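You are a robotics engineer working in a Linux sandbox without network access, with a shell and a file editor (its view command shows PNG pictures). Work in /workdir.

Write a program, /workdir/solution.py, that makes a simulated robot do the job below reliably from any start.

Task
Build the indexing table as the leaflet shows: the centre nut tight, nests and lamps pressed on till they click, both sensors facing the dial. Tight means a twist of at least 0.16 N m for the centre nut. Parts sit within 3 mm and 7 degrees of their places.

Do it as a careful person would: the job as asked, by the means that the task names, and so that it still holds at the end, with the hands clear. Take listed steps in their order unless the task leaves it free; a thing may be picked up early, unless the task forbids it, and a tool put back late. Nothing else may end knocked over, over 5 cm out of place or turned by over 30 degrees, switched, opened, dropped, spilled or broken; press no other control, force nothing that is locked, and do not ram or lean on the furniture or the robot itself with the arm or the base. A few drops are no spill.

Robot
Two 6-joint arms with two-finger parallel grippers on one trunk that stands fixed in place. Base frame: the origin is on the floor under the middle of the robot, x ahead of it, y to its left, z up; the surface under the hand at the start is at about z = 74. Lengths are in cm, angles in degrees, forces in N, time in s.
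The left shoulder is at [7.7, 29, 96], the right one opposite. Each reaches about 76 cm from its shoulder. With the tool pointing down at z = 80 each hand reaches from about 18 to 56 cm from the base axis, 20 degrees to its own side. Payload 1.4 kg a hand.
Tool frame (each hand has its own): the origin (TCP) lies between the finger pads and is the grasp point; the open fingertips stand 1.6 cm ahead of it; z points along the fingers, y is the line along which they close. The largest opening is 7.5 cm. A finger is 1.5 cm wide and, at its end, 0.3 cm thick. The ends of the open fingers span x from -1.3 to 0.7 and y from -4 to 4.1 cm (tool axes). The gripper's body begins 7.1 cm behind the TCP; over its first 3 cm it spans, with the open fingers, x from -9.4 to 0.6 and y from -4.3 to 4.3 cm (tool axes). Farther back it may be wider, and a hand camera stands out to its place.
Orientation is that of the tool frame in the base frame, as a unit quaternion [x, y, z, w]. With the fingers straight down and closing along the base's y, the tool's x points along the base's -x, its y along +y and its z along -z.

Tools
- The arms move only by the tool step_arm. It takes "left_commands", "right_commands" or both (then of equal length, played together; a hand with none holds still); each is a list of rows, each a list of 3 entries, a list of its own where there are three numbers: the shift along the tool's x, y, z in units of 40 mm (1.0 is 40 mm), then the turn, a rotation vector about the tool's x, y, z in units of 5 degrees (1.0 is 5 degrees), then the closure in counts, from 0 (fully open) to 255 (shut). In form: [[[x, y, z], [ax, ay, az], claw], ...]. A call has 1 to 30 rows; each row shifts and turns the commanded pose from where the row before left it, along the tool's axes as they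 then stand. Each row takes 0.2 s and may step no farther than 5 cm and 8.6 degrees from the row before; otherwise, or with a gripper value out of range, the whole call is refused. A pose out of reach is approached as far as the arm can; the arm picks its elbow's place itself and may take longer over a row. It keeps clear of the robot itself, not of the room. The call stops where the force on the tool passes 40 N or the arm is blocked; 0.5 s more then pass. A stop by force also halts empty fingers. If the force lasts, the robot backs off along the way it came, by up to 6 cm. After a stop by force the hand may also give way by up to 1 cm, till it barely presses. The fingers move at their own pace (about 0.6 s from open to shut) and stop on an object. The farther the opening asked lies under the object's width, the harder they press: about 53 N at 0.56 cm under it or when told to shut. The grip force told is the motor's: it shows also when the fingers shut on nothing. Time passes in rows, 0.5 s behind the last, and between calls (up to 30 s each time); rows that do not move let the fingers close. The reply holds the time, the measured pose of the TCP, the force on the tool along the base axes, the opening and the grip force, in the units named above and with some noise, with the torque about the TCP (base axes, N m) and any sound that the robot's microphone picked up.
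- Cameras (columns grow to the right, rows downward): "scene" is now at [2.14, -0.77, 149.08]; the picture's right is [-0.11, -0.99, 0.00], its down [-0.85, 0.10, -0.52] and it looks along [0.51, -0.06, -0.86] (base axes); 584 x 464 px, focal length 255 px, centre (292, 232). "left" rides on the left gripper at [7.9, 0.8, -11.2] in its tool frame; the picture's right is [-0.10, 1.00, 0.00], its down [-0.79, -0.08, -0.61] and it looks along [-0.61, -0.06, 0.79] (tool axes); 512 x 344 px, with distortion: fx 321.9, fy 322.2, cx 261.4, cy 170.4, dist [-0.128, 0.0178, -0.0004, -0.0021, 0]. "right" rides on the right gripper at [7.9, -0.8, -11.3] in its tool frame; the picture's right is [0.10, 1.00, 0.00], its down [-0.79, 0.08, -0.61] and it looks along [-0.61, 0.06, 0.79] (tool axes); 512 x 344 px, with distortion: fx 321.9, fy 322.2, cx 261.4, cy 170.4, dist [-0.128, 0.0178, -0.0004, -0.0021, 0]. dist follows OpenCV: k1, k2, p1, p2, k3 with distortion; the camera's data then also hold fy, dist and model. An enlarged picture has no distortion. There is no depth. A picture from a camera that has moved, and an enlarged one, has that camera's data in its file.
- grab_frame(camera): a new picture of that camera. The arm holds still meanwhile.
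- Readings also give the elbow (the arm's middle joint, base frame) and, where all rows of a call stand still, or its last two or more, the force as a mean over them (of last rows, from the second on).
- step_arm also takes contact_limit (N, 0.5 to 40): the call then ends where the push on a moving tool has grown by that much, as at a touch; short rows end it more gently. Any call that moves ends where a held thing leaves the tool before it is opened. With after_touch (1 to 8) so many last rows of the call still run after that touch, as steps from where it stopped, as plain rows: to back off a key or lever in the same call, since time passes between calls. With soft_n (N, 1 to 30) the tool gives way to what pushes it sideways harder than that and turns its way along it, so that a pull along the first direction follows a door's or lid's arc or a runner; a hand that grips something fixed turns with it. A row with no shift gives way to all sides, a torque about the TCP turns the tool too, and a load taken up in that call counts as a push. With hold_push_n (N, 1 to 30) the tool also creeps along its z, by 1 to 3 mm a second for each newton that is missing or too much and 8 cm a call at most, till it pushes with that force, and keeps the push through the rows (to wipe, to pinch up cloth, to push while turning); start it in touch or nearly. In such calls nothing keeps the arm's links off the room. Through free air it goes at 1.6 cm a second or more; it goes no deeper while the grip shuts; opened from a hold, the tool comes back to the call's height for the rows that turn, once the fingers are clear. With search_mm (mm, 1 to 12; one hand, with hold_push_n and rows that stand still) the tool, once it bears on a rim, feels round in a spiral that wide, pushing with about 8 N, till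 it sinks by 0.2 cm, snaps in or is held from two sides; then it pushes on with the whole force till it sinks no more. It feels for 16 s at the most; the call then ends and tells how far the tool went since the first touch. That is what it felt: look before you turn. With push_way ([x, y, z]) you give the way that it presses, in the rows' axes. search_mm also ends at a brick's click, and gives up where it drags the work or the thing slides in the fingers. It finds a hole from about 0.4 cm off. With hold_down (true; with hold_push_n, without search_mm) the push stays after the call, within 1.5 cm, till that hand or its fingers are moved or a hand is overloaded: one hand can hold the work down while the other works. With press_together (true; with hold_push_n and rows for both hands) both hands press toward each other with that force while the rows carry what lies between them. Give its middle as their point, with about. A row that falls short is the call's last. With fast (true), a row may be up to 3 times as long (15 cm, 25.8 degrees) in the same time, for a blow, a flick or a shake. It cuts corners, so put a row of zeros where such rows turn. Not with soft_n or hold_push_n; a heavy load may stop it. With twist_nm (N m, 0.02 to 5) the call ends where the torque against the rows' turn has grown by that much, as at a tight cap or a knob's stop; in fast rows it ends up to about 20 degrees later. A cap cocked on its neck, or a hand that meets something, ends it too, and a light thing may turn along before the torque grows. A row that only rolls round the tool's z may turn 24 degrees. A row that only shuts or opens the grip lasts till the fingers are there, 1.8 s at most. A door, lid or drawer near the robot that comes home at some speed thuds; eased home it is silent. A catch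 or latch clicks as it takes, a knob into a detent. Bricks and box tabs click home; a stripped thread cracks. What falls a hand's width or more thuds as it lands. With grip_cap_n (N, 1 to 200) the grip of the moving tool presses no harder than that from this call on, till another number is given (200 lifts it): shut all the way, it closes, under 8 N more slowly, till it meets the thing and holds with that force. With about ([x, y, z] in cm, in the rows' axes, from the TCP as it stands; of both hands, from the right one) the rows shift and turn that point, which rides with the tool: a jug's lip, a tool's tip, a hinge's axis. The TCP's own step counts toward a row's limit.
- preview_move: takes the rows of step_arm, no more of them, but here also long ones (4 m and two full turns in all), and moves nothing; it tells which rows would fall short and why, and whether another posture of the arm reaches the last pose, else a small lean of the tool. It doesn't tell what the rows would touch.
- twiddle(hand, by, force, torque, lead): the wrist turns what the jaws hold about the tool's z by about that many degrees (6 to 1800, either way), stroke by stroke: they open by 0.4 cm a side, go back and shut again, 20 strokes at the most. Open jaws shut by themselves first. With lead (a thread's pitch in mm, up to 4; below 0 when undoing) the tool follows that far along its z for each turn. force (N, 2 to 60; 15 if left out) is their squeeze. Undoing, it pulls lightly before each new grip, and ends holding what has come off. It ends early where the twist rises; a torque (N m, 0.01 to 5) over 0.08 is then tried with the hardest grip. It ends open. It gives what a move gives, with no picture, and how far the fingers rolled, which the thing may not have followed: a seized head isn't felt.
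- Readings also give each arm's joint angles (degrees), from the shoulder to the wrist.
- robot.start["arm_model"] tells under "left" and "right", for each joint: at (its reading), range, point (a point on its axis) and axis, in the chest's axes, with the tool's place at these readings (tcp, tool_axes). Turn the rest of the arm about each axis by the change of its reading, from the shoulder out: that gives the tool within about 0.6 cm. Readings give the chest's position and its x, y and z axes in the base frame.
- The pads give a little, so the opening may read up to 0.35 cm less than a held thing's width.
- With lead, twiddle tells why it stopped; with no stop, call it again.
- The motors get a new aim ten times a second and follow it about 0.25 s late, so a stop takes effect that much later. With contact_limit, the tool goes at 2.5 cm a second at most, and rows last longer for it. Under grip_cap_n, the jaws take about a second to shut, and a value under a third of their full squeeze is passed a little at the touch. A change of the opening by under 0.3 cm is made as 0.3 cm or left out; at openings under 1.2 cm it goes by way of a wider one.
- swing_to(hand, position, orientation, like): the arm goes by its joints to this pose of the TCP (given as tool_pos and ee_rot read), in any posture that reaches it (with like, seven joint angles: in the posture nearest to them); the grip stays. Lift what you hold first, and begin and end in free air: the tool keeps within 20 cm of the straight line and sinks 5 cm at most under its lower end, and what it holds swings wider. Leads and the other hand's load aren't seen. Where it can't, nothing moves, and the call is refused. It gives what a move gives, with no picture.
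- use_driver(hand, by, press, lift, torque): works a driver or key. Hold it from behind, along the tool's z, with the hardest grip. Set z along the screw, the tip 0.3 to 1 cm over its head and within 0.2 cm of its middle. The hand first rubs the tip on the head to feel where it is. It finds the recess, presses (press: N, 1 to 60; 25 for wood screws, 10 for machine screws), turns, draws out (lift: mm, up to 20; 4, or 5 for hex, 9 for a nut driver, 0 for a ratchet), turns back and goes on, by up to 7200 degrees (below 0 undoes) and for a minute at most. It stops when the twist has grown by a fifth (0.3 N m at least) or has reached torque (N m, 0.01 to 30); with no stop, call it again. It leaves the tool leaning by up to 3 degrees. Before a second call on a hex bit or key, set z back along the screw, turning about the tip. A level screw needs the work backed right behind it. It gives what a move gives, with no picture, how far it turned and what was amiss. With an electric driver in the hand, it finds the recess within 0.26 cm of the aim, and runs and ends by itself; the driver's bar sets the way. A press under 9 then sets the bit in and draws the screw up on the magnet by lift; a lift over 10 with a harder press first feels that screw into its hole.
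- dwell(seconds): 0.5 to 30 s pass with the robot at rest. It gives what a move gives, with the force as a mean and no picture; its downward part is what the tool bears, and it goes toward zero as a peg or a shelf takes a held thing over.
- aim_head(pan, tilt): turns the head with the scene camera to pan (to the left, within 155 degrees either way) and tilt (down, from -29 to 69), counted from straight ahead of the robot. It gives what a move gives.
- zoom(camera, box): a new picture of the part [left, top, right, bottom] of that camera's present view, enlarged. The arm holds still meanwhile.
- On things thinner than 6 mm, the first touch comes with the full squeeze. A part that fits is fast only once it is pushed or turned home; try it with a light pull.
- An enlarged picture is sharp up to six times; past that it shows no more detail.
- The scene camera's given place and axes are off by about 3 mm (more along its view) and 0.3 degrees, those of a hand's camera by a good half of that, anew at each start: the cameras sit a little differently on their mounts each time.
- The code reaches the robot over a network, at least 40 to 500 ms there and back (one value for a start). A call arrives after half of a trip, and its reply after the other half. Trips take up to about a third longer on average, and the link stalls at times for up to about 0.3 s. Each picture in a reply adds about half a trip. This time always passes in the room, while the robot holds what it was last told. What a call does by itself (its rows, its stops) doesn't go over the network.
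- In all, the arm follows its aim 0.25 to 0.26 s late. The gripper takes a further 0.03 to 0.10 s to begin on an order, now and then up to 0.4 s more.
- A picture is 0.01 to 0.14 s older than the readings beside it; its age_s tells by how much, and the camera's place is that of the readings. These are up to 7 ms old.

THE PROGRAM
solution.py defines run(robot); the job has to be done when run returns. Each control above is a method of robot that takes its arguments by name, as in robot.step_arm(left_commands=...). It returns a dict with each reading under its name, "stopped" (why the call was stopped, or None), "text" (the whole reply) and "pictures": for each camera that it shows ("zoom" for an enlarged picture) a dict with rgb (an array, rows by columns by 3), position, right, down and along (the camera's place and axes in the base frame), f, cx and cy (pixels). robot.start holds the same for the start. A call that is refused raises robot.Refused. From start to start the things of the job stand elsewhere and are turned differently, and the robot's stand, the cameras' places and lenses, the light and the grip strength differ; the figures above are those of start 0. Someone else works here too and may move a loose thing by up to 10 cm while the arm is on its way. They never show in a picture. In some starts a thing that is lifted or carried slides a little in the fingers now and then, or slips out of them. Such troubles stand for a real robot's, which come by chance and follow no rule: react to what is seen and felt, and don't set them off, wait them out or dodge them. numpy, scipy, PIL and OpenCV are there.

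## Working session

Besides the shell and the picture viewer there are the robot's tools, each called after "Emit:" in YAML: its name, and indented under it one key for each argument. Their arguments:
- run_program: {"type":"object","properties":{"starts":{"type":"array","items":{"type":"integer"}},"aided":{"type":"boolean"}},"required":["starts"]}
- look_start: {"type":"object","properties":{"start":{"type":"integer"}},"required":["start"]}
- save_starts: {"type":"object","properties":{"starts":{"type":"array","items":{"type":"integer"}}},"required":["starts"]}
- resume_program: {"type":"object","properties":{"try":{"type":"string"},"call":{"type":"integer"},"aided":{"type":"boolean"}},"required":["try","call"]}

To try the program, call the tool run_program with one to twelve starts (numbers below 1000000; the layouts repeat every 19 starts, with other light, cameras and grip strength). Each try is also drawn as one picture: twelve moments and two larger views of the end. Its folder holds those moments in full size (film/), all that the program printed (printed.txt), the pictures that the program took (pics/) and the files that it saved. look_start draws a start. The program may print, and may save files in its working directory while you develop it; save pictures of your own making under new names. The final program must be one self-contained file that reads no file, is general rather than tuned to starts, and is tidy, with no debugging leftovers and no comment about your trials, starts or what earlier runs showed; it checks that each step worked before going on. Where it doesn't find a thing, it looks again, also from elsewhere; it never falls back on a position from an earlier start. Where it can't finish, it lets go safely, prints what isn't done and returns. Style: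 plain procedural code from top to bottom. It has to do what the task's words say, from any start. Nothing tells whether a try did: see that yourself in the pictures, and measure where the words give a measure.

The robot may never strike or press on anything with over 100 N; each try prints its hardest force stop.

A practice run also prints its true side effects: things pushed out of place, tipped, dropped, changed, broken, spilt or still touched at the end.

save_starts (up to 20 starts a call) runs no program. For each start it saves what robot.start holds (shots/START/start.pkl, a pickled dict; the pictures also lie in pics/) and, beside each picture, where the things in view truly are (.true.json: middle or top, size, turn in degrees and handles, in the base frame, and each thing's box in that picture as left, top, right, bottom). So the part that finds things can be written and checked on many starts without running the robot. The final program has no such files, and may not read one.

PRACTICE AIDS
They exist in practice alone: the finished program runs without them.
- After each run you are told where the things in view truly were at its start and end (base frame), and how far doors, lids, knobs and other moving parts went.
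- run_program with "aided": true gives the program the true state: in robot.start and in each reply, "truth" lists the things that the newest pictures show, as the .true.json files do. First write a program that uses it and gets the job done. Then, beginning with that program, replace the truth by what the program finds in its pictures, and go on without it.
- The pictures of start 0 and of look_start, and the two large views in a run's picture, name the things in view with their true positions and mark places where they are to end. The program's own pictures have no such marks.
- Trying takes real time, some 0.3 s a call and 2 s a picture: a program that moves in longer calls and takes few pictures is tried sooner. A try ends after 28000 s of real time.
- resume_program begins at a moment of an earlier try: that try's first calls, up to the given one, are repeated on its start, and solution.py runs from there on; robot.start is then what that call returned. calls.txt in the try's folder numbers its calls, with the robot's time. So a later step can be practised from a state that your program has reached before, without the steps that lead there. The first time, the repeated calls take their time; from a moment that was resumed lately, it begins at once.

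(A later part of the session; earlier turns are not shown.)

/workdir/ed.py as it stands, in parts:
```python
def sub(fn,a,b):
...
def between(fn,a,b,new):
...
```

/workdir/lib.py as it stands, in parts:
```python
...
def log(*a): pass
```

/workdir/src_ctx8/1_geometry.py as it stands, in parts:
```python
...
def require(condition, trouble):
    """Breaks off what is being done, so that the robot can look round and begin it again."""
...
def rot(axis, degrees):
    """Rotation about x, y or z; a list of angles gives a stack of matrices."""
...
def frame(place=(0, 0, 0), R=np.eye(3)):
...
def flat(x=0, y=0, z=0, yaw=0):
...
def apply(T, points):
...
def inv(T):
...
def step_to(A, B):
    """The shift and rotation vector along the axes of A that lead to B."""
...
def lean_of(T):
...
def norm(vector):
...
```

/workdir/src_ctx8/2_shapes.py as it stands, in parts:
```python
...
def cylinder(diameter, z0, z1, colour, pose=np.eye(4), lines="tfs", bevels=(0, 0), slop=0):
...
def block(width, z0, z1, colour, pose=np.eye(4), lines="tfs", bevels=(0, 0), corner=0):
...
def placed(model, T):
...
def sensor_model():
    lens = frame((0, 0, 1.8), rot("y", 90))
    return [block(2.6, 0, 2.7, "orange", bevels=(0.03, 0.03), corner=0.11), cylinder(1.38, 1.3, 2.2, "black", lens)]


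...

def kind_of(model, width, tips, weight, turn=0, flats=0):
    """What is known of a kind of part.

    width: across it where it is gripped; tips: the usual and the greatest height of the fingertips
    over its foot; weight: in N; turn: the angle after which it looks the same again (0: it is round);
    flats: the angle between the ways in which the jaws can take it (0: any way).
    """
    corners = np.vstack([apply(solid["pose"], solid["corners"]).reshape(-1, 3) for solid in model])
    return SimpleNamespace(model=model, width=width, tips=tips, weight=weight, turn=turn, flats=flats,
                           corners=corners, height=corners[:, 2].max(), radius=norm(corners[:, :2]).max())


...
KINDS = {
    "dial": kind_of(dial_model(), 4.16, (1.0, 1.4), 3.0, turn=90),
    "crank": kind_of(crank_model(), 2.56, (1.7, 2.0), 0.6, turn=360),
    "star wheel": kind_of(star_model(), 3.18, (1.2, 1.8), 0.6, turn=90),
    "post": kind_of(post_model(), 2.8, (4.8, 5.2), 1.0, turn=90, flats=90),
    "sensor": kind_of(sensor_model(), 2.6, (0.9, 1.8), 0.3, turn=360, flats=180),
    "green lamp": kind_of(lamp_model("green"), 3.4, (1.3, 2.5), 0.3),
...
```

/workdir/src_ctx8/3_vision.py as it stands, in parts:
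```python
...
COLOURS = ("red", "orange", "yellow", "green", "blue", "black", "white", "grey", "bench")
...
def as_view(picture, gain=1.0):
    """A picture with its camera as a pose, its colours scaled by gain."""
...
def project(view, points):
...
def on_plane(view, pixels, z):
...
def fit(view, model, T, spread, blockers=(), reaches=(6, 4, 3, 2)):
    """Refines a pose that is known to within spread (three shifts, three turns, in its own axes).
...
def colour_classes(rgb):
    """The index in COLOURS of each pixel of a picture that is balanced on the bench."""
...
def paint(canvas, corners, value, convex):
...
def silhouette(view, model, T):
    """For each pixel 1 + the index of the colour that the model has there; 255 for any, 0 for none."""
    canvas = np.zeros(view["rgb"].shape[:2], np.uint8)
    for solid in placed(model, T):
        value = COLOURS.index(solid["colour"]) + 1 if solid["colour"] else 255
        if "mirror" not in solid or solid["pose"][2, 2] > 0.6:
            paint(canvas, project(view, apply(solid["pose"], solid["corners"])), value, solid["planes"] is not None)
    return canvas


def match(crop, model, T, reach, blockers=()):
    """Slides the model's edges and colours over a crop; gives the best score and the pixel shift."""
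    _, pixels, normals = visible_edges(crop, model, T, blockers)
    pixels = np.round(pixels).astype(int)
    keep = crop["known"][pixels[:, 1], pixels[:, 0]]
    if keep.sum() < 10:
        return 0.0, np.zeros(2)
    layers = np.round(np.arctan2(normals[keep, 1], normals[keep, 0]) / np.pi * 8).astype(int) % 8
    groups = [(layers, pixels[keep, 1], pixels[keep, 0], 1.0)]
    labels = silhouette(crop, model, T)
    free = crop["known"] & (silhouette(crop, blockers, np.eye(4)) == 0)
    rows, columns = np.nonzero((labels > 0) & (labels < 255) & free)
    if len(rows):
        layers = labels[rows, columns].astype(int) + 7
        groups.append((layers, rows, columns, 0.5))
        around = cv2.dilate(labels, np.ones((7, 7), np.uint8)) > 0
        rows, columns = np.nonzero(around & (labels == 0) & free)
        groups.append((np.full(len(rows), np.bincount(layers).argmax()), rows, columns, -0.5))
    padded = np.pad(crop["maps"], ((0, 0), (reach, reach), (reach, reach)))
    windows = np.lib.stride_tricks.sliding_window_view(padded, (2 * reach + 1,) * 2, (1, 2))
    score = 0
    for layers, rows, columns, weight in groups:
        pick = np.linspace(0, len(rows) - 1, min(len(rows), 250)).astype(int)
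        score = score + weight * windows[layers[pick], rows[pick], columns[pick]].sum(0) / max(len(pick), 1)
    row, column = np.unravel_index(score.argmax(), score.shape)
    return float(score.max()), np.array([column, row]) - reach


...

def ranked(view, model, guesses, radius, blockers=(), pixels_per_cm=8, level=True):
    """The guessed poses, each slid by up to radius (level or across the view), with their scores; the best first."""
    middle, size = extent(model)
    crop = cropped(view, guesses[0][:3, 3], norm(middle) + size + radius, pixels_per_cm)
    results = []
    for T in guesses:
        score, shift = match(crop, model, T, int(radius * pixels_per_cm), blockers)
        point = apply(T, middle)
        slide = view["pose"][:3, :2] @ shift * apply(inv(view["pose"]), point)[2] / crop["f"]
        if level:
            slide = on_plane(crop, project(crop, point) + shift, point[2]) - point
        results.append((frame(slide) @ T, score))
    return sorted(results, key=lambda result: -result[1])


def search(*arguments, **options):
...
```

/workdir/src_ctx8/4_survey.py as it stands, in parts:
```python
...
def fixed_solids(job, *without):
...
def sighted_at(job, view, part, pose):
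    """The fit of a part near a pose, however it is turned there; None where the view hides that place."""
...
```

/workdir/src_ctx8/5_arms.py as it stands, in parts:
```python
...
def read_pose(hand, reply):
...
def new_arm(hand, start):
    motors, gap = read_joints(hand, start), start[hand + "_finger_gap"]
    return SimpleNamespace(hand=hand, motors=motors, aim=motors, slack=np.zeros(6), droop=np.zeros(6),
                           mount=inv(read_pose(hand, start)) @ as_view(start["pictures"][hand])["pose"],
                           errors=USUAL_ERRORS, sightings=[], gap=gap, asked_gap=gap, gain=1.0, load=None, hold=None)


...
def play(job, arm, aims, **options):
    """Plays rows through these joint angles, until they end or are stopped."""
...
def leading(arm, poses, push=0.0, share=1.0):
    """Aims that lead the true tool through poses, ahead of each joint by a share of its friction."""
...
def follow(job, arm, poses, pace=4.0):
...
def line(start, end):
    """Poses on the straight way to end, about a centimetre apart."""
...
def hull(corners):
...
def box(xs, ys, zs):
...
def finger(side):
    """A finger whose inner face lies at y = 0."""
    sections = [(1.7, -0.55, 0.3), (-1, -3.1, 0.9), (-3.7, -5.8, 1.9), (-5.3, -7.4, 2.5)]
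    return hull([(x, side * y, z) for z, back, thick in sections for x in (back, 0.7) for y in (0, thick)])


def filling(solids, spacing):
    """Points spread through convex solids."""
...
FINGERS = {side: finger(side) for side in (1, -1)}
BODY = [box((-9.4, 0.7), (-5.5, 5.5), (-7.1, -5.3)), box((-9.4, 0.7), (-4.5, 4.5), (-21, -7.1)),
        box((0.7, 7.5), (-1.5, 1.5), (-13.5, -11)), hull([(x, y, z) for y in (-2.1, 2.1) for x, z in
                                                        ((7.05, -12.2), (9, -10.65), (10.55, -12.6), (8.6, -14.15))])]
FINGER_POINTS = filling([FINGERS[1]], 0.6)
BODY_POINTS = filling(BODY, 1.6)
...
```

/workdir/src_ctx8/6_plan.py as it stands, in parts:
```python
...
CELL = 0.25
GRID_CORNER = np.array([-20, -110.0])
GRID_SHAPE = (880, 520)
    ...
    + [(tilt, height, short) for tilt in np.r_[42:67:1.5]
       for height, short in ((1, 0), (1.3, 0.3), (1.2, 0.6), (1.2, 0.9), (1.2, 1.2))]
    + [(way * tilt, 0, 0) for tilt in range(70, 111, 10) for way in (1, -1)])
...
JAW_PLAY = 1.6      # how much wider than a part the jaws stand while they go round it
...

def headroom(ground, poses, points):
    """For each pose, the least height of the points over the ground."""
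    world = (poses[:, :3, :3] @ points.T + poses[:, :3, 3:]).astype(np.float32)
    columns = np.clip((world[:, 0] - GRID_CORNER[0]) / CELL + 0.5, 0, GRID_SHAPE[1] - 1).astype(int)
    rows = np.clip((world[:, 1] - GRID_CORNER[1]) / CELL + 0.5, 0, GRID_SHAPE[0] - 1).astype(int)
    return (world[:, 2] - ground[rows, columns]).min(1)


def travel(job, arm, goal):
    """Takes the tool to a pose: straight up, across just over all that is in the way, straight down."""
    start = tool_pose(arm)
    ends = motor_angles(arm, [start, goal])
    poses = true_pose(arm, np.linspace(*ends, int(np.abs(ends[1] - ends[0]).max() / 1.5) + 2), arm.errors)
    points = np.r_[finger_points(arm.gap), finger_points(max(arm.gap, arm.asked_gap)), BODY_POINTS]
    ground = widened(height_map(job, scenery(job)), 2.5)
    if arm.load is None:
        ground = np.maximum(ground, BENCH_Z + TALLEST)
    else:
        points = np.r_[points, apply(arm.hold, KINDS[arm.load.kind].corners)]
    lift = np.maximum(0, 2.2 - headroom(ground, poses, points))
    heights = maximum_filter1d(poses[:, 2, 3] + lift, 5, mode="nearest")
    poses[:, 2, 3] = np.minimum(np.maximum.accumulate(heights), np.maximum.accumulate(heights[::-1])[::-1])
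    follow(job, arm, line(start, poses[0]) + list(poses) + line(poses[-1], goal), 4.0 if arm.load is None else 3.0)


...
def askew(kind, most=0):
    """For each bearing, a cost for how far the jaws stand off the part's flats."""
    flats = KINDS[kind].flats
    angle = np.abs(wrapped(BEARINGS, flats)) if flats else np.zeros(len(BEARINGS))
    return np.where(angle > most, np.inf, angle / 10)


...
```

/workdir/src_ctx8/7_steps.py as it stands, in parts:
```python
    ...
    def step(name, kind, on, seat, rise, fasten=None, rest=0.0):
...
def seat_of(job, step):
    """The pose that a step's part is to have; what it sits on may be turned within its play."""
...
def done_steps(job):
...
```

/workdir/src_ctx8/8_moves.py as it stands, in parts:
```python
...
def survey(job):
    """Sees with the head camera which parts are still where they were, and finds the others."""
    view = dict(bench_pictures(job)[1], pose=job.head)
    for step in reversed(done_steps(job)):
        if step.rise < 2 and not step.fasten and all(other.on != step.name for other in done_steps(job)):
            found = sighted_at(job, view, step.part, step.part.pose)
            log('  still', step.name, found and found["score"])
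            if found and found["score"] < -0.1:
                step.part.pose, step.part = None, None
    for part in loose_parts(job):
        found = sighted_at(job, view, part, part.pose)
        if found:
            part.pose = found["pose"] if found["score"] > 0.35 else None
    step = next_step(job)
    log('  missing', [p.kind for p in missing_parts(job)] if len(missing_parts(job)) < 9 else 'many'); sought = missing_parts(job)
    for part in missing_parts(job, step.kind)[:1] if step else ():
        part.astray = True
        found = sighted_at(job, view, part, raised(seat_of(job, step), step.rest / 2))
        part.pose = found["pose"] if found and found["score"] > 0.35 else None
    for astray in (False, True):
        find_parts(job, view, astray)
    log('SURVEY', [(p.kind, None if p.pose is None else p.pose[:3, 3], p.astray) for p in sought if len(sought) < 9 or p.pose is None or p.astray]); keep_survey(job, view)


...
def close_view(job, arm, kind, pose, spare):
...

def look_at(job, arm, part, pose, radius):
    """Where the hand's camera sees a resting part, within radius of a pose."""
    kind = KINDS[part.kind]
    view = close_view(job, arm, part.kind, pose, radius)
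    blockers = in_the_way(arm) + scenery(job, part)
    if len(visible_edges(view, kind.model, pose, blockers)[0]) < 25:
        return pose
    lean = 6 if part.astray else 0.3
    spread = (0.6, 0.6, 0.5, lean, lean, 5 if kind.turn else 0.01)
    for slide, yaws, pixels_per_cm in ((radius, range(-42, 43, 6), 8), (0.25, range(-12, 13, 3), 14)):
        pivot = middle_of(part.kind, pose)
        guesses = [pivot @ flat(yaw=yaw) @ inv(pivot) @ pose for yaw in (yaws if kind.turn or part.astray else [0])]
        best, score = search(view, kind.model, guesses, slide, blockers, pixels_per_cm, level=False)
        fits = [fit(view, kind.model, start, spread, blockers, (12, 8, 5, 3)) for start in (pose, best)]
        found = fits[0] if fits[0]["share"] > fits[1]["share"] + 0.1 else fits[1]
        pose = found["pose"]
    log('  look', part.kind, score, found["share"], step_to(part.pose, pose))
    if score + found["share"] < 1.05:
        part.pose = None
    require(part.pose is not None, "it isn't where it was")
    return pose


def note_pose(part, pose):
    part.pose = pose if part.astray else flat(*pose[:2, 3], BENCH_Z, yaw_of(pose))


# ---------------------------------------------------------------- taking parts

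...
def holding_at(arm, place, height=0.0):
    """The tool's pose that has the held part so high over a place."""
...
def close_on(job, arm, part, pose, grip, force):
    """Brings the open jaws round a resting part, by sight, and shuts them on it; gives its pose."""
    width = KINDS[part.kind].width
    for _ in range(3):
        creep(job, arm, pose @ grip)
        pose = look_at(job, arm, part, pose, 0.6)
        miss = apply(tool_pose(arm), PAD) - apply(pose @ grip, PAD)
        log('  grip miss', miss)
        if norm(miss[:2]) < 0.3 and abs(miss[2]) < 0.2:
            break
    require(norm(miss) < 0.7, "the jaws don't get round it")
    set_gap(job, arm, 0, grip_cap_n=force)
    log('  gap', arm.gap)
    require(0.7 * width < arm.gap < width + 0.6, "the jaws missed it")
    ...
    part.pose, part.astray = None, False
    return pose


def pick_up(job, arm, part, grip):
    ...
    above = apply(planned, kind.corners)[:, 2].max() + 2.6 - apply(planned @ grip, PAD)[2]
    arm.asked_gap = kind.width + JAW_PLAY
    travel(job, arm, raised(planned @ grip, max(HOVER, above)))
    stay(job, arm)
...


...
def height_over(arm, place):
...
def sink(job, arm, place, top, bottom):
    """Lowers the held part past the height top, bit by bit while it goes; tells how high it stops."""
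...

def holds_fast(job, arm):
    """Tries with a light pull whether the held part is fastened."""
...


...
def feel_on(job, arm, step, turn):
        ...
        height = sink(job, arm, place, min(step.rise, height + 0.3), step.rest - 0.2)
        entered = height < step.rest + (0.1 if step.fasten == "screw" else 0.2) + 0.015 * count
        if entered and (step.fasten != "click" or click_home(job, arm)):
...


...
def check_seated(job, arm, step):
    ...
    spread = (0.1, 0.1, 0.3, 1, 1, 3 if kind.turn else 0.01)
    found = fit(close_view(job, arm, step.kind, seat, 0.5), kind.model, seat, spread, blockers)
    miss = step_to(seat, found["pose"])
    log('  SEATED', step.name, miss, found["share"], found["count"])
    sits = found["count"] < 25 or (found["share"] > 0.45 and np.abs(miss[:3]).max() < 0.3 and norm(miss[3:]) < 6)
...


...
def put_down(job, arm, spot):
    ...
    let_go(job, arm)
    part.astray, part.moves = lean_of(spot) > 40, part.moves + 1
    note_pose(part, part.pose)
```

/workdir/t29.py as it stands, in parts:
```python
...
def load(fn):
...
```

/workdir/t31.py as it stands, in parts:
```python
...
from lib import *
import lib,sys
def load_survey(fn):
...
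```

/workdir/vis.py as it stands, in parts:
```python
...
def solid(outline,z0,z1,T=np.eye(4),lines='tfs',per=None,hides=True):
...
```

View /workdir/v/a.png

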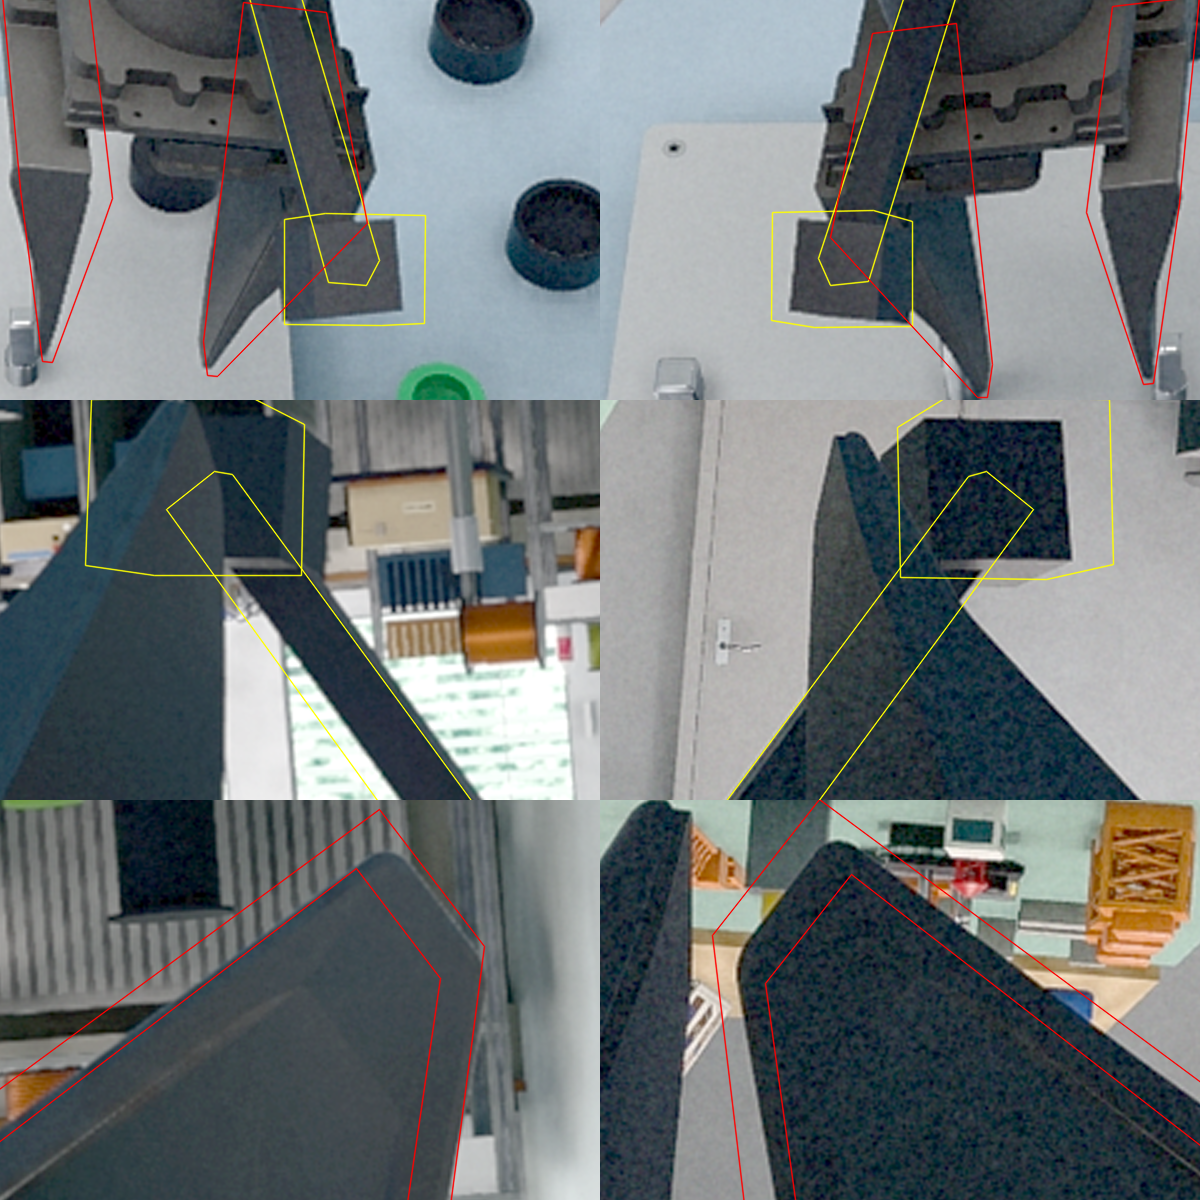

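```bash
cd /workdir && cat ed.py && python3 - <<'E'
from ed import *
# ---- hand geometry
sub('5_arms.py','''    sections = [(1.7, -0.55, 0.3), (-1, -3.1, 0.9), (-3.7, -5.8, 1.9), (-5.3, -7.4, 2.5)]
    return hull([(x, side * y, z) for z, back, thick in sections for x in (back, 0.7) for y in (0, thick)])
''','''    sections = [(1.62, -0.45, 0.4, 0.3), (1.42, -0.75, 0.58, 0.35), (-1, -3.1, 0.65, 0.9), (-3.7, -5.8, 0.7, 1.9),
                (-5.3, -7.4, 0.7, 2.5)]
    return hull([(x, side * y, z) for z, back, front, thick in sections for x in (back, front) for y in (0, thick)])


def camera_housing(mount):
    """A cube behind the camera, and its stalk."""
    cube = dict(box((-1.05, 1.05), (-1.05, 1.05), (-2.1, 0)), pose=mount)
    ends = np.array([[0, 0, mount[2, 3] - 0.8], apply(mount, (0, 0, -1))])
    return [cube, hull([end + (0, y, z) for end in ends for y in (-0.6, 0.6) for z in (-0.6, 0.6)])]
''')
between('5_arms.py','BODY = [box(','FINGER_POINTS =','''BODY = [box((-9.4, 0.7), (-5.5, 5.5), (-7.1, -5.3)), box((-9.4, 0.7), (-4.5, 4.5), (-21, -7.1))]
''')
E
sed -n '/^FINGERS = /,/^SIGHT_LINE/p' src/5_arms.py; grep -n "BODY_POINTS" src/*.py *.py | cut -c1-60
```

```text
def sub(fn,a,b):
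    fn='/workdir/src/'+fn; s=open(fn).read(); assert s.count(a)==1,(fn,a,s.count(a)); open(fn,'w').write(s.replace(a,b))
def between(fn,a,b,new):
    fn='/workdir/src/'+fn; s=open(fn).read(); i=s.index(a); j=s.index(b,i) if b else len(s); open(fn,'w').write(s[:i]+new+s[j:])
FINGERS = {side: finger(side) for side in (1, -1)}
BODY = [box((-9.4, 0.7), (-5.5, 5.5), (-7.1, -5.3)), box((-9.4, 0.7), (-4.5, 4.5), (-21, -7.1))]
FINGER_POINTS = filling([FINGERS[1]], 0.6)
BODY_POINTS = filling(BODY, 1.6)
SIGHT_LINE = np.vstack([np.linspace((7.9, 0, -11.2), (1.2, y, -0.5), 14) for y in (-1, 0, 1)])
src/5_arms.py:281:BODY_POINTS = filling(BODY, 1.6)
src/6_plan.py:68:    points = np.r_[finger_points(arm.gap), 
src/6_plan.py:107:    for ground, points, needed, penalty in
src/6_plan.py:108:                                          
src/6_plan.py:109:                                          
src/6_plan.py:110:                                          
solution.py:982:BODY_POINTS = filling(BODY, 1.6)
solution.py:1101:    points = np.r_[finger_points(arm.gap), 
solution.py:1140:    for ground, points, needed, penalty in 
solution.py:1141:                                           
solution.py:1142:                                           
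solution.py:1143:                                           
t32.py:16:                if s0<51.5: print(h,GRIP_TILTS[r],
x13.py:22:                T=frame((hi,-4,z),tool_turn(yaw,ti
```

```bash
cd /workdir && python3 - <<'E'
from ed import *
sub('5_arms.py','BODY_POINTS = filling(BODY, 1.6)\n','')
sub('5_arms.py','''    return SimpleNamespace(hand=hand, motors=motors, aim=motors, slack=np.zeros(6), droop=np.zeros(6),
                           mount=inv(read_pose(hand, start)) @ as_view(start["pictures"][hand])["pose"],
''','''    mount = inv(read_pose(hand, start)) @ as_view(start["pictures"][hand])["pose"]
    return SimpleNamespace(hand=hand, motors=motors, aim=motors, slack=np.zeros(6), droop=np.zeros(6),
                           mount=mount, body=np.r_[filling(BODY, 1.6), filling(camera_housing(mount), 0.8)],
''')
s=open('src/6_plan.py').read().replace('BODY_POINTS','arm.body'); open('src/6_plan.py','w').write(s)
between('6_plan.py','def headroom(','def travel(','''def headroom(ground, poses, points):
    """For each pose, the least height of the points over the ground."""
    to_cells = (np.diag([1 / CELL, 1 / CELL, 1, 1]) @ flat(*(CELL / 2 - GRID_CORNER)) @ poses)[:, :3].astype(np.float32)
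    points, rooms = np.c_[points, np.ones(len(points))].T.astype(np.float32), [np.zeros(0)]
    for first in range(0, len(poses), 100):
        x, y, z = (to_cells[first:first + 100, axis] @ points for axis in range(3))
        cells = np.clip(y, 0, GRID_SHAPE[0] - 1).astype(np.int32) * GRID_SHAPE[1]
        cells += np.clip(x, 0, GRID_SHAPE[1] - 1).astype(np.int32)
        rooms.append((z - ground.take(cells)).min(1))
    return np.concatenate(rooms)


''')
sub('6_plan.py','''    follow(job, arm, line(start, poses[0]) + list(poses) + line(poses[-1], goal), 4.0 if arm.load is None else 3.0)
''','''    for leg in (line(start, poses[0]), poses, line(poses[-1], goal)):
        if len(leg) > 1:
            follow(job, arm, leg, 4.0 if arm.load is None else 3.0)
''')
sub('6_plan.py','''       for height, short in ((1, 0), (1.3, 0.3), (1.2, 0.6), (1.2, 0.9), (1.2, 1.2))]''','''       for height, short in ((0.5, 0), (1, 0), (0.5, 0.3), (1, 0.3), (0.5, 0.6), (1, 0.6), (0.5, 0.9), (1, 0.9), (1, 1.2))]''')
# ---- vision
sub('3_vision.py','''    free = crop["known"] & (silhouette(crop, blockers, np.eye(4)) == 0)
    rows, columns = np.nonzero((labels > 0) & (labels < 255) & free)
    if len(rows):
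        layers = labels[rows, columns].astype(int) + 7
        groups.append((layers, rows, columns, 0.5))
        around = cv2.dilate(labels, np.ones((7, 7), np.uint8)) > 0
        rows, columns = np.nonzero(around & (labels == 0) & free)
        groups.append((np.full(len(rows), np.bincount(layers).argmax()), rows, columns, -0.5))
''','''    painted = (labels > 0) & (labels < 255)
    around = (cv2.dilate(labels, np.ones((7, 7), np.uint8)) > 0) & (labels == 0)
    for area, weight in ((painted, 0.5), (around, -0.5)) if painted.any() else ():
        rows, columns = np.nonzero(area & crop["telling"])
        layers = np.where(painted, labels, np.bincount(labels[painted]).argmax())[rows, columns].astype(int) + 7
        groups.append((layers, rows, columns, weight * min(1, 3 * len(rows) / max(area.sum(), 1))))
''')
sub('3_vision.py','''def ranked(view,''','''def telling(crop, model, T, blockers):
    """The pixels whose colour tells if the model is there: nothing is in front, nor of that colour behind."""
    sights = np.vstack([apply(T @ solid["pose"], solid["corners"]).reshape(-1, 3) for solid in model] + [crop["pose"][:3, 3]])
    in_front = [solid for solid in blockers if solid["planes"] is not None
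                and (apply(inv(solid["pose"]), sights) @ solid["planes"][:, :3].T + solid["planes"][:, 3]).min(0).max() < -0.2]
    alike = [COLOURS.index(solid["colour"]) + 1 for solid in model if solid["colour"]] + [255]
    behind, before = (silhouette(crop, solids, np.eye(4)) for solids in (blockers, in_front))
    return crop["known"] & (before == 0) & ~np.isin(behind, alike)


def ranked(view,''')
sub('3_vision.py','''    results = []
    for T in guesses:''','''    crop["telling"], results = telling(crop, model, guesses[0], blockers), []
    for T in guesses:''')
E
cat > t32.py <<'E'
from lib import *
def upgrade(job):
    for p in job.parts: p.__dict__.setdefault('moves',0)
    for a in job.arms.values(): a.body=np.r_[filling(BODY, 1.6), filling(camera_housing(a.mount), 0.8)]
    return job
def load_ck(fn):
    d,n=pickle.load(open(fn,'rb')); return upgrade(SimpleNamespace(**d))
E
sed -i 's/    return SimpleNamespace(\*\*d\[.job.\]),view/    return upgrade(SimpleNamespace(**d["job"])),view/; s/^import lib,sys/import lib,sys\nfrom t32 import upgrade/' t31.py
cat > t37.py <<'E'
# statistics of the head camera's check of seated parts
from lib import *
from t31 import load_survey
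from collections import defaultdict
S=defaultdict(list)
for fn in sorted(glob.glob('runs/03[23]_start*/survey*.pkl')):
    try: job,view=load_survey(fn)
    except Exception: continue
    if view['rgb'].shape[1]==512 or len(done_steps(job))<11: continue
    key=(fn.split('/')[1],len(done_steps(job)))
    if key in S['seen']: continue
    S['seen'].append(key)
    for st in done_steps(job):
        if st.rise<2 and not st.fasten and all(o.on!=st.name for o in done_steps(job)):
            m=KINDS[st.kind].model; bl=fixed_solids(job,st.part)
            f=fit(view,m,st.part.pose,(.15,.15,.05,.5,.5,3),bl); g=sighted_at(job,view,st.part,st.part.pose)
            S[st.name].append('%s:%.2f/%d/%s'%(key[0][2:3]+key[0][9:],f['share'],f['count'],g and '%.2f'%g['score']))
for k,v in S.items():
    if k!='seen': print(k,' '.join(v))
E
time python3 t37.py
```

```text
blue workpiece 210:0.97/86/0.68 214:0.97/86/0.65 219:0.95/86/0.72 219:0.97/86/0.73 22:0.98/86/0.74 222:0.93/86/0.62 225:0.97/86/0.74 227:0.94/86/0.69 227:0.95/86/0.71 230:0.98/86/0.71 236:0.97/86/0.68 319:0.98/86/0.71 319:1.00/86/0.74 32:0.98/86/0.73 325:1.00/86/0.77 331:0.94/86/0.68 331:0.97/86/0.71 339:0.94/86/0.65 343:1.00/86/0.72 345:0.94/86/0.68 347:0.99/86/0.75 347:0.95/86/0.72 351:0.99/86/0.69
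green workpiece 210:0.98/86/0.66 214:0.98/86/0.76 219:0.93/86/0.72 219:0.94/86/0.60 22:0.97/86/0.76 222:0.98/86/0.68 225:0.97/86/0.71 227:0.94/86/0.62 227:0.95/86/0.63 230:0.93/86/0.58 236:0.92/86/0.56 319:0.95/86/0.61 319:0.94/86/0.62 32:0.93/86/0.63 325:0.97/86/0.69 331:0.97/86/0.64 331:0.97/86/0.64 339:0.98/86/0.77 343:0.95/86/0.64 345:0.98/86/0.66 347:0.53/86/0.05 347:0.97/86/0.74 351:0.97/86/0.74
yellow workpiece 210:0.99/86/0.81 214:0.99/86/0.86 219:0.98/86/0.83 219:0.99/86/0.83 22:1.00/86/0.78 222:1.00/86/0.85 225:1.00/86/0.77 227:0.98/86/0.79 227:0.98/86/0.79 230:0.98/86/0.82 236:0.98/86/0.83 319:0.99/86/0.85 319:0.99/86/0.85 32:1.00/86/0.78 325:1.00/86/0.79 331:0.98/86/0.82 331:0.98/86/0.82 339:0.98/86/0.85 343:1.00/86/0.82 345:0.98/86/0.81 347:0.99/86/0.78 347:1.00/86/0.79 351:1.00/86/0.89
red workpiece 210:0.95/86/0.73 214:0.99/86/0.83 219:0.93/86/0.72 219:0.93/86/0.72 22:0.97/86/0.78 222:0.97/86/0.76 225:0.97/86/0.79 227:0.95/86/0.77 227:0.95/86/0.77 230:0.97/86/0.77 236:0.98/86/0.75 319:0.94/86/0.75 319:0.94/86/0.75 32:0.99/86/0.82 325:0.97/86/0.76 331:0.98/86/0.76 331:0.97/86/0.76 339:0.98/86/0.79 343:0.97/86/0.75 345:0.97/86/0.77 347:0.98/86/0.77 347:0.98/86/0.77 351:0.98/86/0.81
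far sensor 210:0.92/129/0.94 214:0.89/141/0.80 222:0.96/142/0.96 227:0.89/142/0.93 230:0.85/129/0.92 236:0.89/142/0.91 319:0.91/129/0.94 32:0.89/141/0.94 325:0.88/142/0.87 331:0.82/129/0.86 331:0.82/129/0.85 339:0.89/142/0.85 343:0.85/143/0.86 345:0.83/129/0.88 347:0.82/143/0.80 351:0.85/142/0.79
left sensor 210:0.94/145/0.90 214:0.95/145/0.95 222:0.92/145/0.87 227:0.94/145/0.88 230:0.93/145/0.88 236:0.96/145/0.91 319:0.93/145/0.88 325:0.98/138/0.84 331:0.92/145/0.86 343:0.92/145/0.88 345:0.90/145/0.88 351:0.94/145/0.92
far post 219:0.82/85/None 225:0.84/103/0.55 227:0.87/94/None 319:0.85/84/None
left post 331:0.89/176/0.30 339:0.91/169/0.68
real	0m16.344s
user	0m15.792s
sys	0m0.420s
```

```bash
cd /workdir && cat > t38.py <<'E'
from lib import *
from t29 import load
import re
# LED position and size from upright sensor pictures
P=[]
for d in sorted(glob.glob('runs/033_start*'))[:6]:
    L=open(d+'/log.txt').readlines()
    ids=[int(L[i-1].split()[3]) for i,l in enumerate(L) if 'look sensor' in l and ' fit ' in L[i-1]][1:6:2]
    for i in ids:
        D=load(f'{d}/f/{i:03d}.pkl'); v=D['view']; g=(colour_classes(v['rgb'])==3)
        r,c=np.nonzero(g); X=apply(inv(D['pose']),on_plane(v,np.c_[c,r],D['pose'][2,3]+2.74)); X=X[np.abs(X[:,:2]).max(1)<1.3]
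        if len(X)>10: P.append(np.r_[X[:,:2].mean(0),np.ptp(X[:,1])])
print(np.median(P,0),np.std(P,0),len(P))
E
python3 t38.py
```

```text
[-0.65 -0.01  0.35] [0.2  0.05 0.02] 10
```

```bash
cd /workdir && python3 - <<'E'
from ed import *
sub('2_shapes.py','''    return [block(2.6, 0, 2.7, "orange", bevels=(0.03, 0.03), corner=0.11), cylinder(1.38, 1.3, 2.2, "black", lens)]''',
'''    return [block(2.6, 0, 2.7, "orange", bevels=(0.03, 0.03), corner=0.11), cylinder(1.38, 1.3, 2.2, "black", lens),
            cylinder(0.35, 2.7, 2.76, "green", flat(-0.65), "t", slop=0.03), block(1.45, 0, 0, None, lines="f")]''')
sub('3_vision.py','''    for solid in placed(model, T):
        value = COLOURS.index(solid["colour"]) + 1 if solid["colour"] else 255
        if "mirror" not in solid or solid["pose"][2, 2] > 0.6:
            paint(canvas, project(view, apply(solid["pose"], solid["corners"])), value, solid["planes"] is not None)
''','''    shapes = [(apply(solid["pose"], solid["corners"]), solid) for solid in placed(model, T)
              if "mirror" not in solid or solid["pose"][2, 2] > 0.6]
    for corners, solid in sorted(shapes, key=lambda shape: -norm(shape[0].reshape(-1, 3).mean(0) - view["pose"][:3, 3])):
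        value = COLOURS.index(solid["colour"]) + 1 if solid["colour"] else 255
        paint(canvas, project(view, corners), value, solid["planes"] is not None)
''')
E
cat > t38.py <<'E'
from lib import *
from t29 import load
import re
RS=Rotation.create_group('O').as_matrix(); RS=RS[np.argsort([-np.trace(R) for R in RS])]
model=KINDS['sensor'].model
def test(fn):
    D=load(fn); v=D['view']; P=D['pose']; out=[]
    for R in RS:
        T=P@flat(z=1.35)@frame(R=R)@flat(z=-1.35)
        f=fit(v,model,T,(.15,.15,.15,1,1,1),D['blockers'],(6,3))
        out.append((f['share'],search(v,model,[f['pose']],.08,D['blockers'],14)[1],f['count']))
    out=np.array(out); s=out[:,0]+out[:,1]; o=np.argsort(-s)
    return '%s own %.2f+%.2f  best other: %s'%(fn[5:],out[0,0],out[0,1],' '.join('%d:%.2f+%.2f'%(k,out[k,0],out[k,1]) for k in o[o!=0][:3]))+' margin %.2f'%(s[0]-s[1:].max())
if __name__=='__main__':
  for d in sorted(glob.glob('runs/033_start*'))[:9]:
    L=open(d+'/log.txt').readlines()
    ids=[int(L[i-1].split()[3]) for i,l in enumerate(L) if 'look sensor' in l and ' fit ' in L[i-1]][0:6:3]
    ids+=[int(L[i-1].split()[3]) for i,l in enumerate(L) if re.search('SEATED .* sensor',l) and ' fit ' in L[i-1]][:1]
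    for i in ids: print(test(f'{d}/f/{i:03d}.pkl'))
  for i in (526,530,534,542,546,550,552): print(test(f'runs/033_start39/f/{i:03d}.pkl'))
E
time python3 t38.py
```

```text
033_start19/f/402.pkl own 0.83+1.00  best other: 17:0.62+0.88 15:0.62+0.87 21:0.49+0.97 margin 0.33
033_start19/f/421.pkl own 0.77+1.05  best other: 12:0.73+0.99 16:0.67+0.98 6:0.69+0.94 margin 0.11
033_start19/f/417.pkl own 0.83+1.02  best other: 21:0.79+0.99 1:0.77+0.95 10:0.74+0.88 margin 0.07
033_start2/f/434.pkl own 0.78+1.07  best other: 12:0.76+0.97 6:0.71+0.94 7:0.63+0.99 margin 0.11
033_start2/f/448.pkl own 0.79+0.96  best other: 17:0.63+0.86 2:0.67+0.81 15:0.62+0.82 margin 0.26
033_start2/f/463.pkl own 0.87+0.99  best other: 21:0.71+0.97 1:0.66+0.95 15:0.68+0.91 margin 0.18
033_start25/f/416.pkl own 0.76+1.06  best other: 12:0.71+0.98 6:0.65+0.94 7:0.60+0.99 margin 0.14
033_start25/f/430.pkl own 0.77+0.97  best other: 17:0.63+0.85 21:0.52+0.95 2:0.67+0.79 margin 0.26
033_start25/f/445.pkl own 0.87+1.07  best other: 21:0.72+1.03 17:0.70+1.00 1:0.68+0.99 margin 0.19
033_start31/f/398.pkl own 0.79+0.99  best other: 21:0.49+0.99 17:0.57+0.89 15:0.58+0.85 margin 0.30
033_start31/f/417.pkl own 0.81+0.99  best other: 16:0.68+0.95 23:0.64+0.92 3:0.65+0.89 margin 0.16
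033_start31/f/413.pkl own 0.83+1.06  best other: 21:0.70+1.02 1:0.66+0.99 16:0.66+0.95 margin 0.16
033_start39/f/473.pkl own 0.75+1.07  best other: 16:0.65+0.99 2:0.68+0.91 1:0.61+0.97 margin 0.18
033_start39/f/487.pkl own 0.79+1.01  best other: 21:0.55+0.96 17:0.64+0.84 3:0.66+0.79 margin 0.29
033_start39/f/502.pkl own 0.90+1.06  best other: 17:0.80+0.97 15:0.74+0.98 21:0.68+1.01 margin 0.19
033_start43/f/387.pkl own 0.75+0.98  best other: 21:0.51+0.96 17:0.59+0.87 15:0.58+0.85 margin 0.26
033_start43/f/406.pkl own 0.83+1.03  best other: 7:0.63+0.95 12:0.63+0.93 6:0.59+0.89 margin 0.27
033_start43/f/402.pkl own 0.87+1.05  best other: 21:0.74+1.03 1:0.72+0.98 17:0.70+0.97 margin 0.15
033_start39/f/526.pkl own 0.59+0.93  best other: 9:0.79+1.06 21:0.71+0.97 12:0.75+0.91 margin -0.34
033_start39/f/530.pkl own 0.71+0.92  best other: 9:0.82+1.06 21:0.73+0.97 1:0.72+0.98 margin -0.25
033_start39/f/534.pkl own 0.69+0.96  best other: 9:0.85+1.08 3:0.76+0.98 1:0.71+0.99 margin -0.29
033_start39/f/542.pkl own 0.68+0.86  best other: 4:0.60+0.99 12:0.59+0.97 6:0.44+1.02 margin -0.06
033_start39/f/546.pkl own 0.79+0.85  best other: 16:0.70+0.86 2:0.72+0.79 6:0.61+0.91 margin 0.07
033_start39/f/550.pkl own 0.77+0.89  best other: 4:0.76+0.92 12:0.75+0.90 6:0.74+0.91 margin -0.02
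033_start39/f/552.pkl own 0.59+0.33  best other: 22:0.57+0.36 3:0.57+0.34 23:0.57+0.34 margin -0.01
real	0m17.175s
user	0m16.587s
sys	0m0.780s
```

```bash
cd /workdir && cat > t37.py <<'E'
# the head camera's check where the part is absent
from lib import *
from t31 import load_survey
from collections import defaultdict
S=defaultdict(list)
for fn in sorted(glob.glob('runs/03[23]_start*/survey*.pkl')):
    try: job,view=load_survey(fn)
    except Exception: continue
    if view['rgb'].shape[1]==512 or len(done_steps(job))<6: continue
    key=(fn.split('/')[1],len(done_steps(job)))
    if key in S['seen']: continue
    S['seen'].append(key)
    for st in job.steps.values():
        if st.part is None and st.rise<2 and not st.fasten and (st.on is None or job.steps[st.on].part):
            f=fit(view,KINDS[st.kind].model,seat_of(job,st),(.15,.15,.05,.5,.5,3),fixed_solids(job))
            S[st.name].append('%s:%.2f/%d'%(key[0][2:3]+key[0][9:],f['share'],f['count']))
for k,v in S.items():
    if k!='seen': print(k,' '.join(v))
E
python3 t37.py; for r in 032 033; do grep -h "HOME" runs/${r}_start*/log.txt; done | sed -E 's/.*HOME ([a-z ]+) ([0-9]+) .*/\1:\2/; s/ for [a-z]+//; s/^(blue|green|red|yellow) workpiece/wp/' | awk -F: '{a[$1]=a[$1]" "$2} END{for(k in a) print k":"a[k]}'
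```

```text
far post 216:0.12/126 216:0.08/114 219:0.27/92 22:0.06/84 225:0.23/118 227:0.22/115 235:0.09/113 316:0.09/113 335:0.06/115 347:0.11/91
left post 216:0.28/176 216:0.34/176 219:0.24/176 219:0.22/176 22:0.18/176 225:0.26/160 225:0.29/160 227:0.23/176 227:0.22/176 235:0.23/174 316:0.38/176 319:0.31/176 32:0.59/176 335:0.24/175 347:0.61/176 347:0.15/176
blue workpiece 216:0.17/86 225:0.42/86 227:0.29/86 235:0.20/86 316:0.20/86 335:0.20/86
green workpiece 216:0.23/86 225:0.31/86 227:0.36/86 235:0.24/86 316:0.27/86 335:0.24/86
yellow workpiece 216:0.27/86 227:0.33/86 235:0.19/86 316:0.19/86 335:0.19/86
far sensor 219:0.41/145 225:0.36/157 227:0.34/157 319:0.39/145
red workpiece 227:0.38/86
left sensor 331:0.31/161 339:0.40/161
green lamp: 0 0 0 0 0 0 0 0 2 0 0 0 0
dial: 0 1 2 1 0 0 1 9 5 2 5 1 2 1 1 0 5 0 3 0 0 2 0
tall bush: 0 0 0 0 0 0 0 0 0 1 0 0 0 0 0 0 0 0 0 0 0 0 1
star wheel: 0 0 0 1 0 1 0 1 0 0 0 1 0 1 0 0 0 0 0 4 0 1 1
short bush: 0 0 0 0 0 1 0 0 0 0 0 0 0 0 0 0 0 0 0 0 0 0 0
far sensor: 3 0 2 0 0 0 0 1 2 0 0 0 1 0 0
red lamp: 0 0 1 0 0 0 0 0 0 0 0 0 1
left post: 0 0 0 1 0 1 0 0 0 0 5 0 0 1 0 0
far post: 0 0 0 0 0 0 0 0 1 1 0 0 0 0 0 1 0
left sensor: 0 0 0 0 0 1 0 0 0 0 0 5 0 0 0
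nest: 0 0 0 0 1 0 0 1 0 0 0 0 0 0 0 0 0 0 0 0 0 0 0 0 0 0 0 0 0 0 0 0 0 1 0 0 0 0 0 0 1 1 1 0 0 0 0 0 1 0 0 0 0 0 0 0 0 0 0 0 0 1 0 0 0 2 0 0 0 0 0 0 0 0 0 0 0 0 0 0 0 0 0 0
centre nut: 0 0 0 0 1 0 0 0 0 0 0 0 0 0 2 0 0 0 0 0 4 0 0
crank: 0 0 0 2 0 0 0 0 0 0 0 0 0 0 0 0 0 0 0 0 0 0 0
wp: 0 0 3 0 0 0 0 0 0 0 0 0 0 0 0 0 0 0 0 0 0 0 0 0 0 0 0 0 0 0 0 0 0 0 0 0 0 0 0 0 0 0 0 0 0 0 0 0 0 0 0 0 0 0 0 0 0 0 0 0 0 0 0 0 0 0 0 0 0 0 0 0
```

```bash
cd /workdir && python3 - <<'E'
from ed import *
# look-alikes
sub('2_shapes.py','''def kind_of(model, width, tips, weight, turn=0, flats=0):''','''def kind_of(model, width, tips, weight, turn=0, flats=0, alike=()):''')
sub('2_shapes.py','''    flats: the angle between the ways in which the jaws can take it (0: any way).
''','''    flats: the angle between the ways in which the jaws can take it (0: any way);
    alike: other poses, in its own frame, in which its body fills the same place.
''')
sub('2_shapes.py','''turn=turn, flats=flats,
''','''turn=turn, flats=flats, alike=alike,
''')
sub('2_shapes.py','''turn=360, flats=180),''','''turn=360, flats=180,
                      alike=flat(z=1.35) @ frame(R=Rotation.create_group("O").as_matrix()) @ flat(z=-1.35)),''')
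sub('2_shapes.py','''1.0, turn=90, flats=90),''','''1.0, turn=90, flats=90, alike=[frame((0, 0, 6.2), rot("y", 180))]),''')
sub('8_moves.py','''def look_at(job, arm, part, pose, radius):''','''def right_way_round(view, kind, pose, blockers):
    """Of a part's pose and those that look alike, the one that the picture bears out best."""
    poses, scores = [pose, *(pose @ other for other in kind.alike)], []
    for guess in poses:
        found = fit(view, kind.model, guess, (0.15, 0.15, 0.15, 1, 1, 1), blockers, (6, 3))
        scores.append(found["share"] + search(view, kind.model, [found["pose"]], 0.08, blockers, 14)[1])
    log('  alike', scores[0], np.sort(scores)[::-1][:3]) if len(scores) > 1 else None
    return poses[np.argmax(scores)] if max(scores) > scores[0] + 0.05 else pose


def look_at(job, arm, part, pose, radius):''')
sub('8_moves.py','''    require(part.pose is not None, "it isn't where it was")
    return pose


def note_pose(part, pose):
''','''    require(part.pose is not None, "it isn't where it was")
    if radius > 1 and len(kind.alike) and (part.astray or kind.turn == 360):
        return right_way_round(view, kind, pose, blockers)
    return pose


def note_pose(part, pose):
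    part.astray = part.astray or lean_of(pose) > 20
''')
sub('8_moves.py','''    part.astray, part.moves = lean_of(spot) > 40, part.moves + 1
''','''    part.moves += 1
''')
sub('8_moves.py','''    arm.asked_gap = kind.width + JAW_PLAY
    travel(''','''    arm.asked_gap = kind.width * (np.abs(grip[:2, 1]).sum() if kind.flats else 1) + JAW_PLAY
    travel(''')
sub('8_moves.py','''        if norm(miss[:2]) < 0.3 and abs(miss[2]) < 0.2:
            break''','''        if (norm(miss[:2]) < 0.3 and abs(miss[2]) < 0.2) or miss[2] > 1.2:
            break''')
sub('6_plan.py','''    return np.where(angle > most, np.inf, angle / 10)''','''    return np.where(angle > most, np.inf, angle / 10 + (angle / 15) ** 2)''')
# still there?
sub('8_moves.py','''            found = sighted_at(job, view, step.part, step.part.pose)
            log('  still', step.name, found and found["score"])
            if found and found["score"] < -0.1:
''','''            found = fit(view, KINDS[step.kind].model, step.part.pose, (0.15, 0.15, 0.05, 0.5, 0.5, 3),
                        fixed_solids(job, step.part))
            log('  still', step.name, found["share"], found["count"])
            if found["count"] > 40 and found["share"] < 0.66:
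''')
# wiggle
sub('8_moves.py','''def holds_fast(''','''def wiggle(job, arm, place, height):
    """Turns a part that has caught on its shaft to and fro, under a light push."""
    poses = [holding_at(arm, place @ flat(yaw=yaw), height - 0.3) for yaw in (1.5, 3, 4.5, 1.5, -1.5, -3, -4.5, -2, 1, 0)]
    play(job, arm, leading(arm, poses, 3.5))


def holds_fast(''')
sub('8_moves.py','''        entered = height <''','''        if step.rest + 0.3 < height < step.rise - 0.9:
            wiggle(job, arm, place, height)
            log('  wiggled', height, height_over(arm, place))
            height = sink(job, arm, place, height_over(arm, place), step.rest - 0.2)
        entered = height <''')
sub('8_moves.py','''    miss = step_to(seat, found["pose"])
    log('  SEATED\'''','''    miss = step_to(seat, right_way_round(view, kind, found["pose"], blockers) if kind.turn == 360 else found["pose"])
    log('  SEATED\'''')
sub('8_moves.py','''    found = fit(close_view(job, arm, step.kind, seat, 0.5), kind.model, seat, spread, blockers)
''','''    view = close_view(job, arm, step.kind, seat, 0.5)
    found = fit(view, kind.model, seat, spread, blockers)
''')
E
cat t5.py; cat t33.py | head -30
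```

```text
from lib import *
import sys,lib
def mkjob(s):
    L=pickle.load(open(f'shots/lay{s}.pkl','rb'))
    arms={h:SimpleNamespace(hand=h,errors=USUAL_ERRORS,load=None) for h in SIDES}
    return SimpleNamespace(base=L['base'],leaflet=L['leaflet'],bench=L['bench'],parts=[SimpleNamespace(kind=k,pose=T,failures=[],moves=0,astray=False,clicked=False) for k,T in L['parts']],steps=leaflet_steps(),arms=arms)
if __name__=='__main__':
  for s in map(int,sys.argv[1:]):
    job=mkjob(s); t0=time.time(); out=[]
    for _ in range(40):
        st=next_step(job)
        if not st: break
        try: pl=next_plan(job,st)
        except RuntimeError as e: out.append('FAIL %s %s'%(st.name,e)); break
        sh=GRIP_SHORTS[pl.choice[1]]
        txt=f'{pl.part.kind[:9]}:{pl.arm.hand[0]}{GRIP_TILTS[pl.choice[1]]:.0f}'+(f's{sh}' if sh else '')+('>' if pl.spot is not None else '')+f'({pl.cost:.1f})'
        if pl.spot is not None or pl.cost>3: out.append(txt)
        if pl.spot is not None: pl.part.pose=pl.spot; pl.part.moves+=1
        else: st.part=pl.part; restack(job)
    print(s,'%.0fs'%(time.time()-t0),' | '.join(out),flush=True)
from t32 import *
from t31 import load_survey
def show(pl):
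    if not np.isfinite(pl.cost): return 'inf'
    return f'{pl.part.kind} {pl.arm.hand} tilt {GRIP_TILTS[pl.choice[1]]} h {GRIP_HEIGHTS[pl.choice[1]]} short {GRIP_SHORTS[pl.choice[1]]} cost {pl.cost:.1f} -> '+('seat' if pl.spot is None else f'{pl.spot[:3,3]} axis {pl.spot[:3,2]}')
def play_out(job,n=5):
    st=next_step(job)
    for _ in range(n):
        t0=time.time()
        try: pl=next_plan(job,st)
        except RuntimeError as e: print('  FAIL',e); return
        print('  %.0fs'%(time.time()-t0),show(pl)); pl.part.moves+=1
        if pl.spot is None: return
        else: pl.part.pose=pl.spot; pl.part.astray=lean_of(pl.spot)>40
if __name__=='__main__':
    for fn in ('032_start2/ck_far_post','032_start16/ck_tall_bush','032_start35/ck_tall_bush','032_start16/ck_nest_for_red'):
        print(fn); play_out(load_ck(f'runs/{fn}.pkl'))
    for fn in ('032_start19/survey817','032_start25/survey761'):
        job,view=load_survey(f'runs/{fn}.pkl'); print(fn)
        for p in job.parts: p.moves=0
        find_parts(job,view,True); play_out(job)
```

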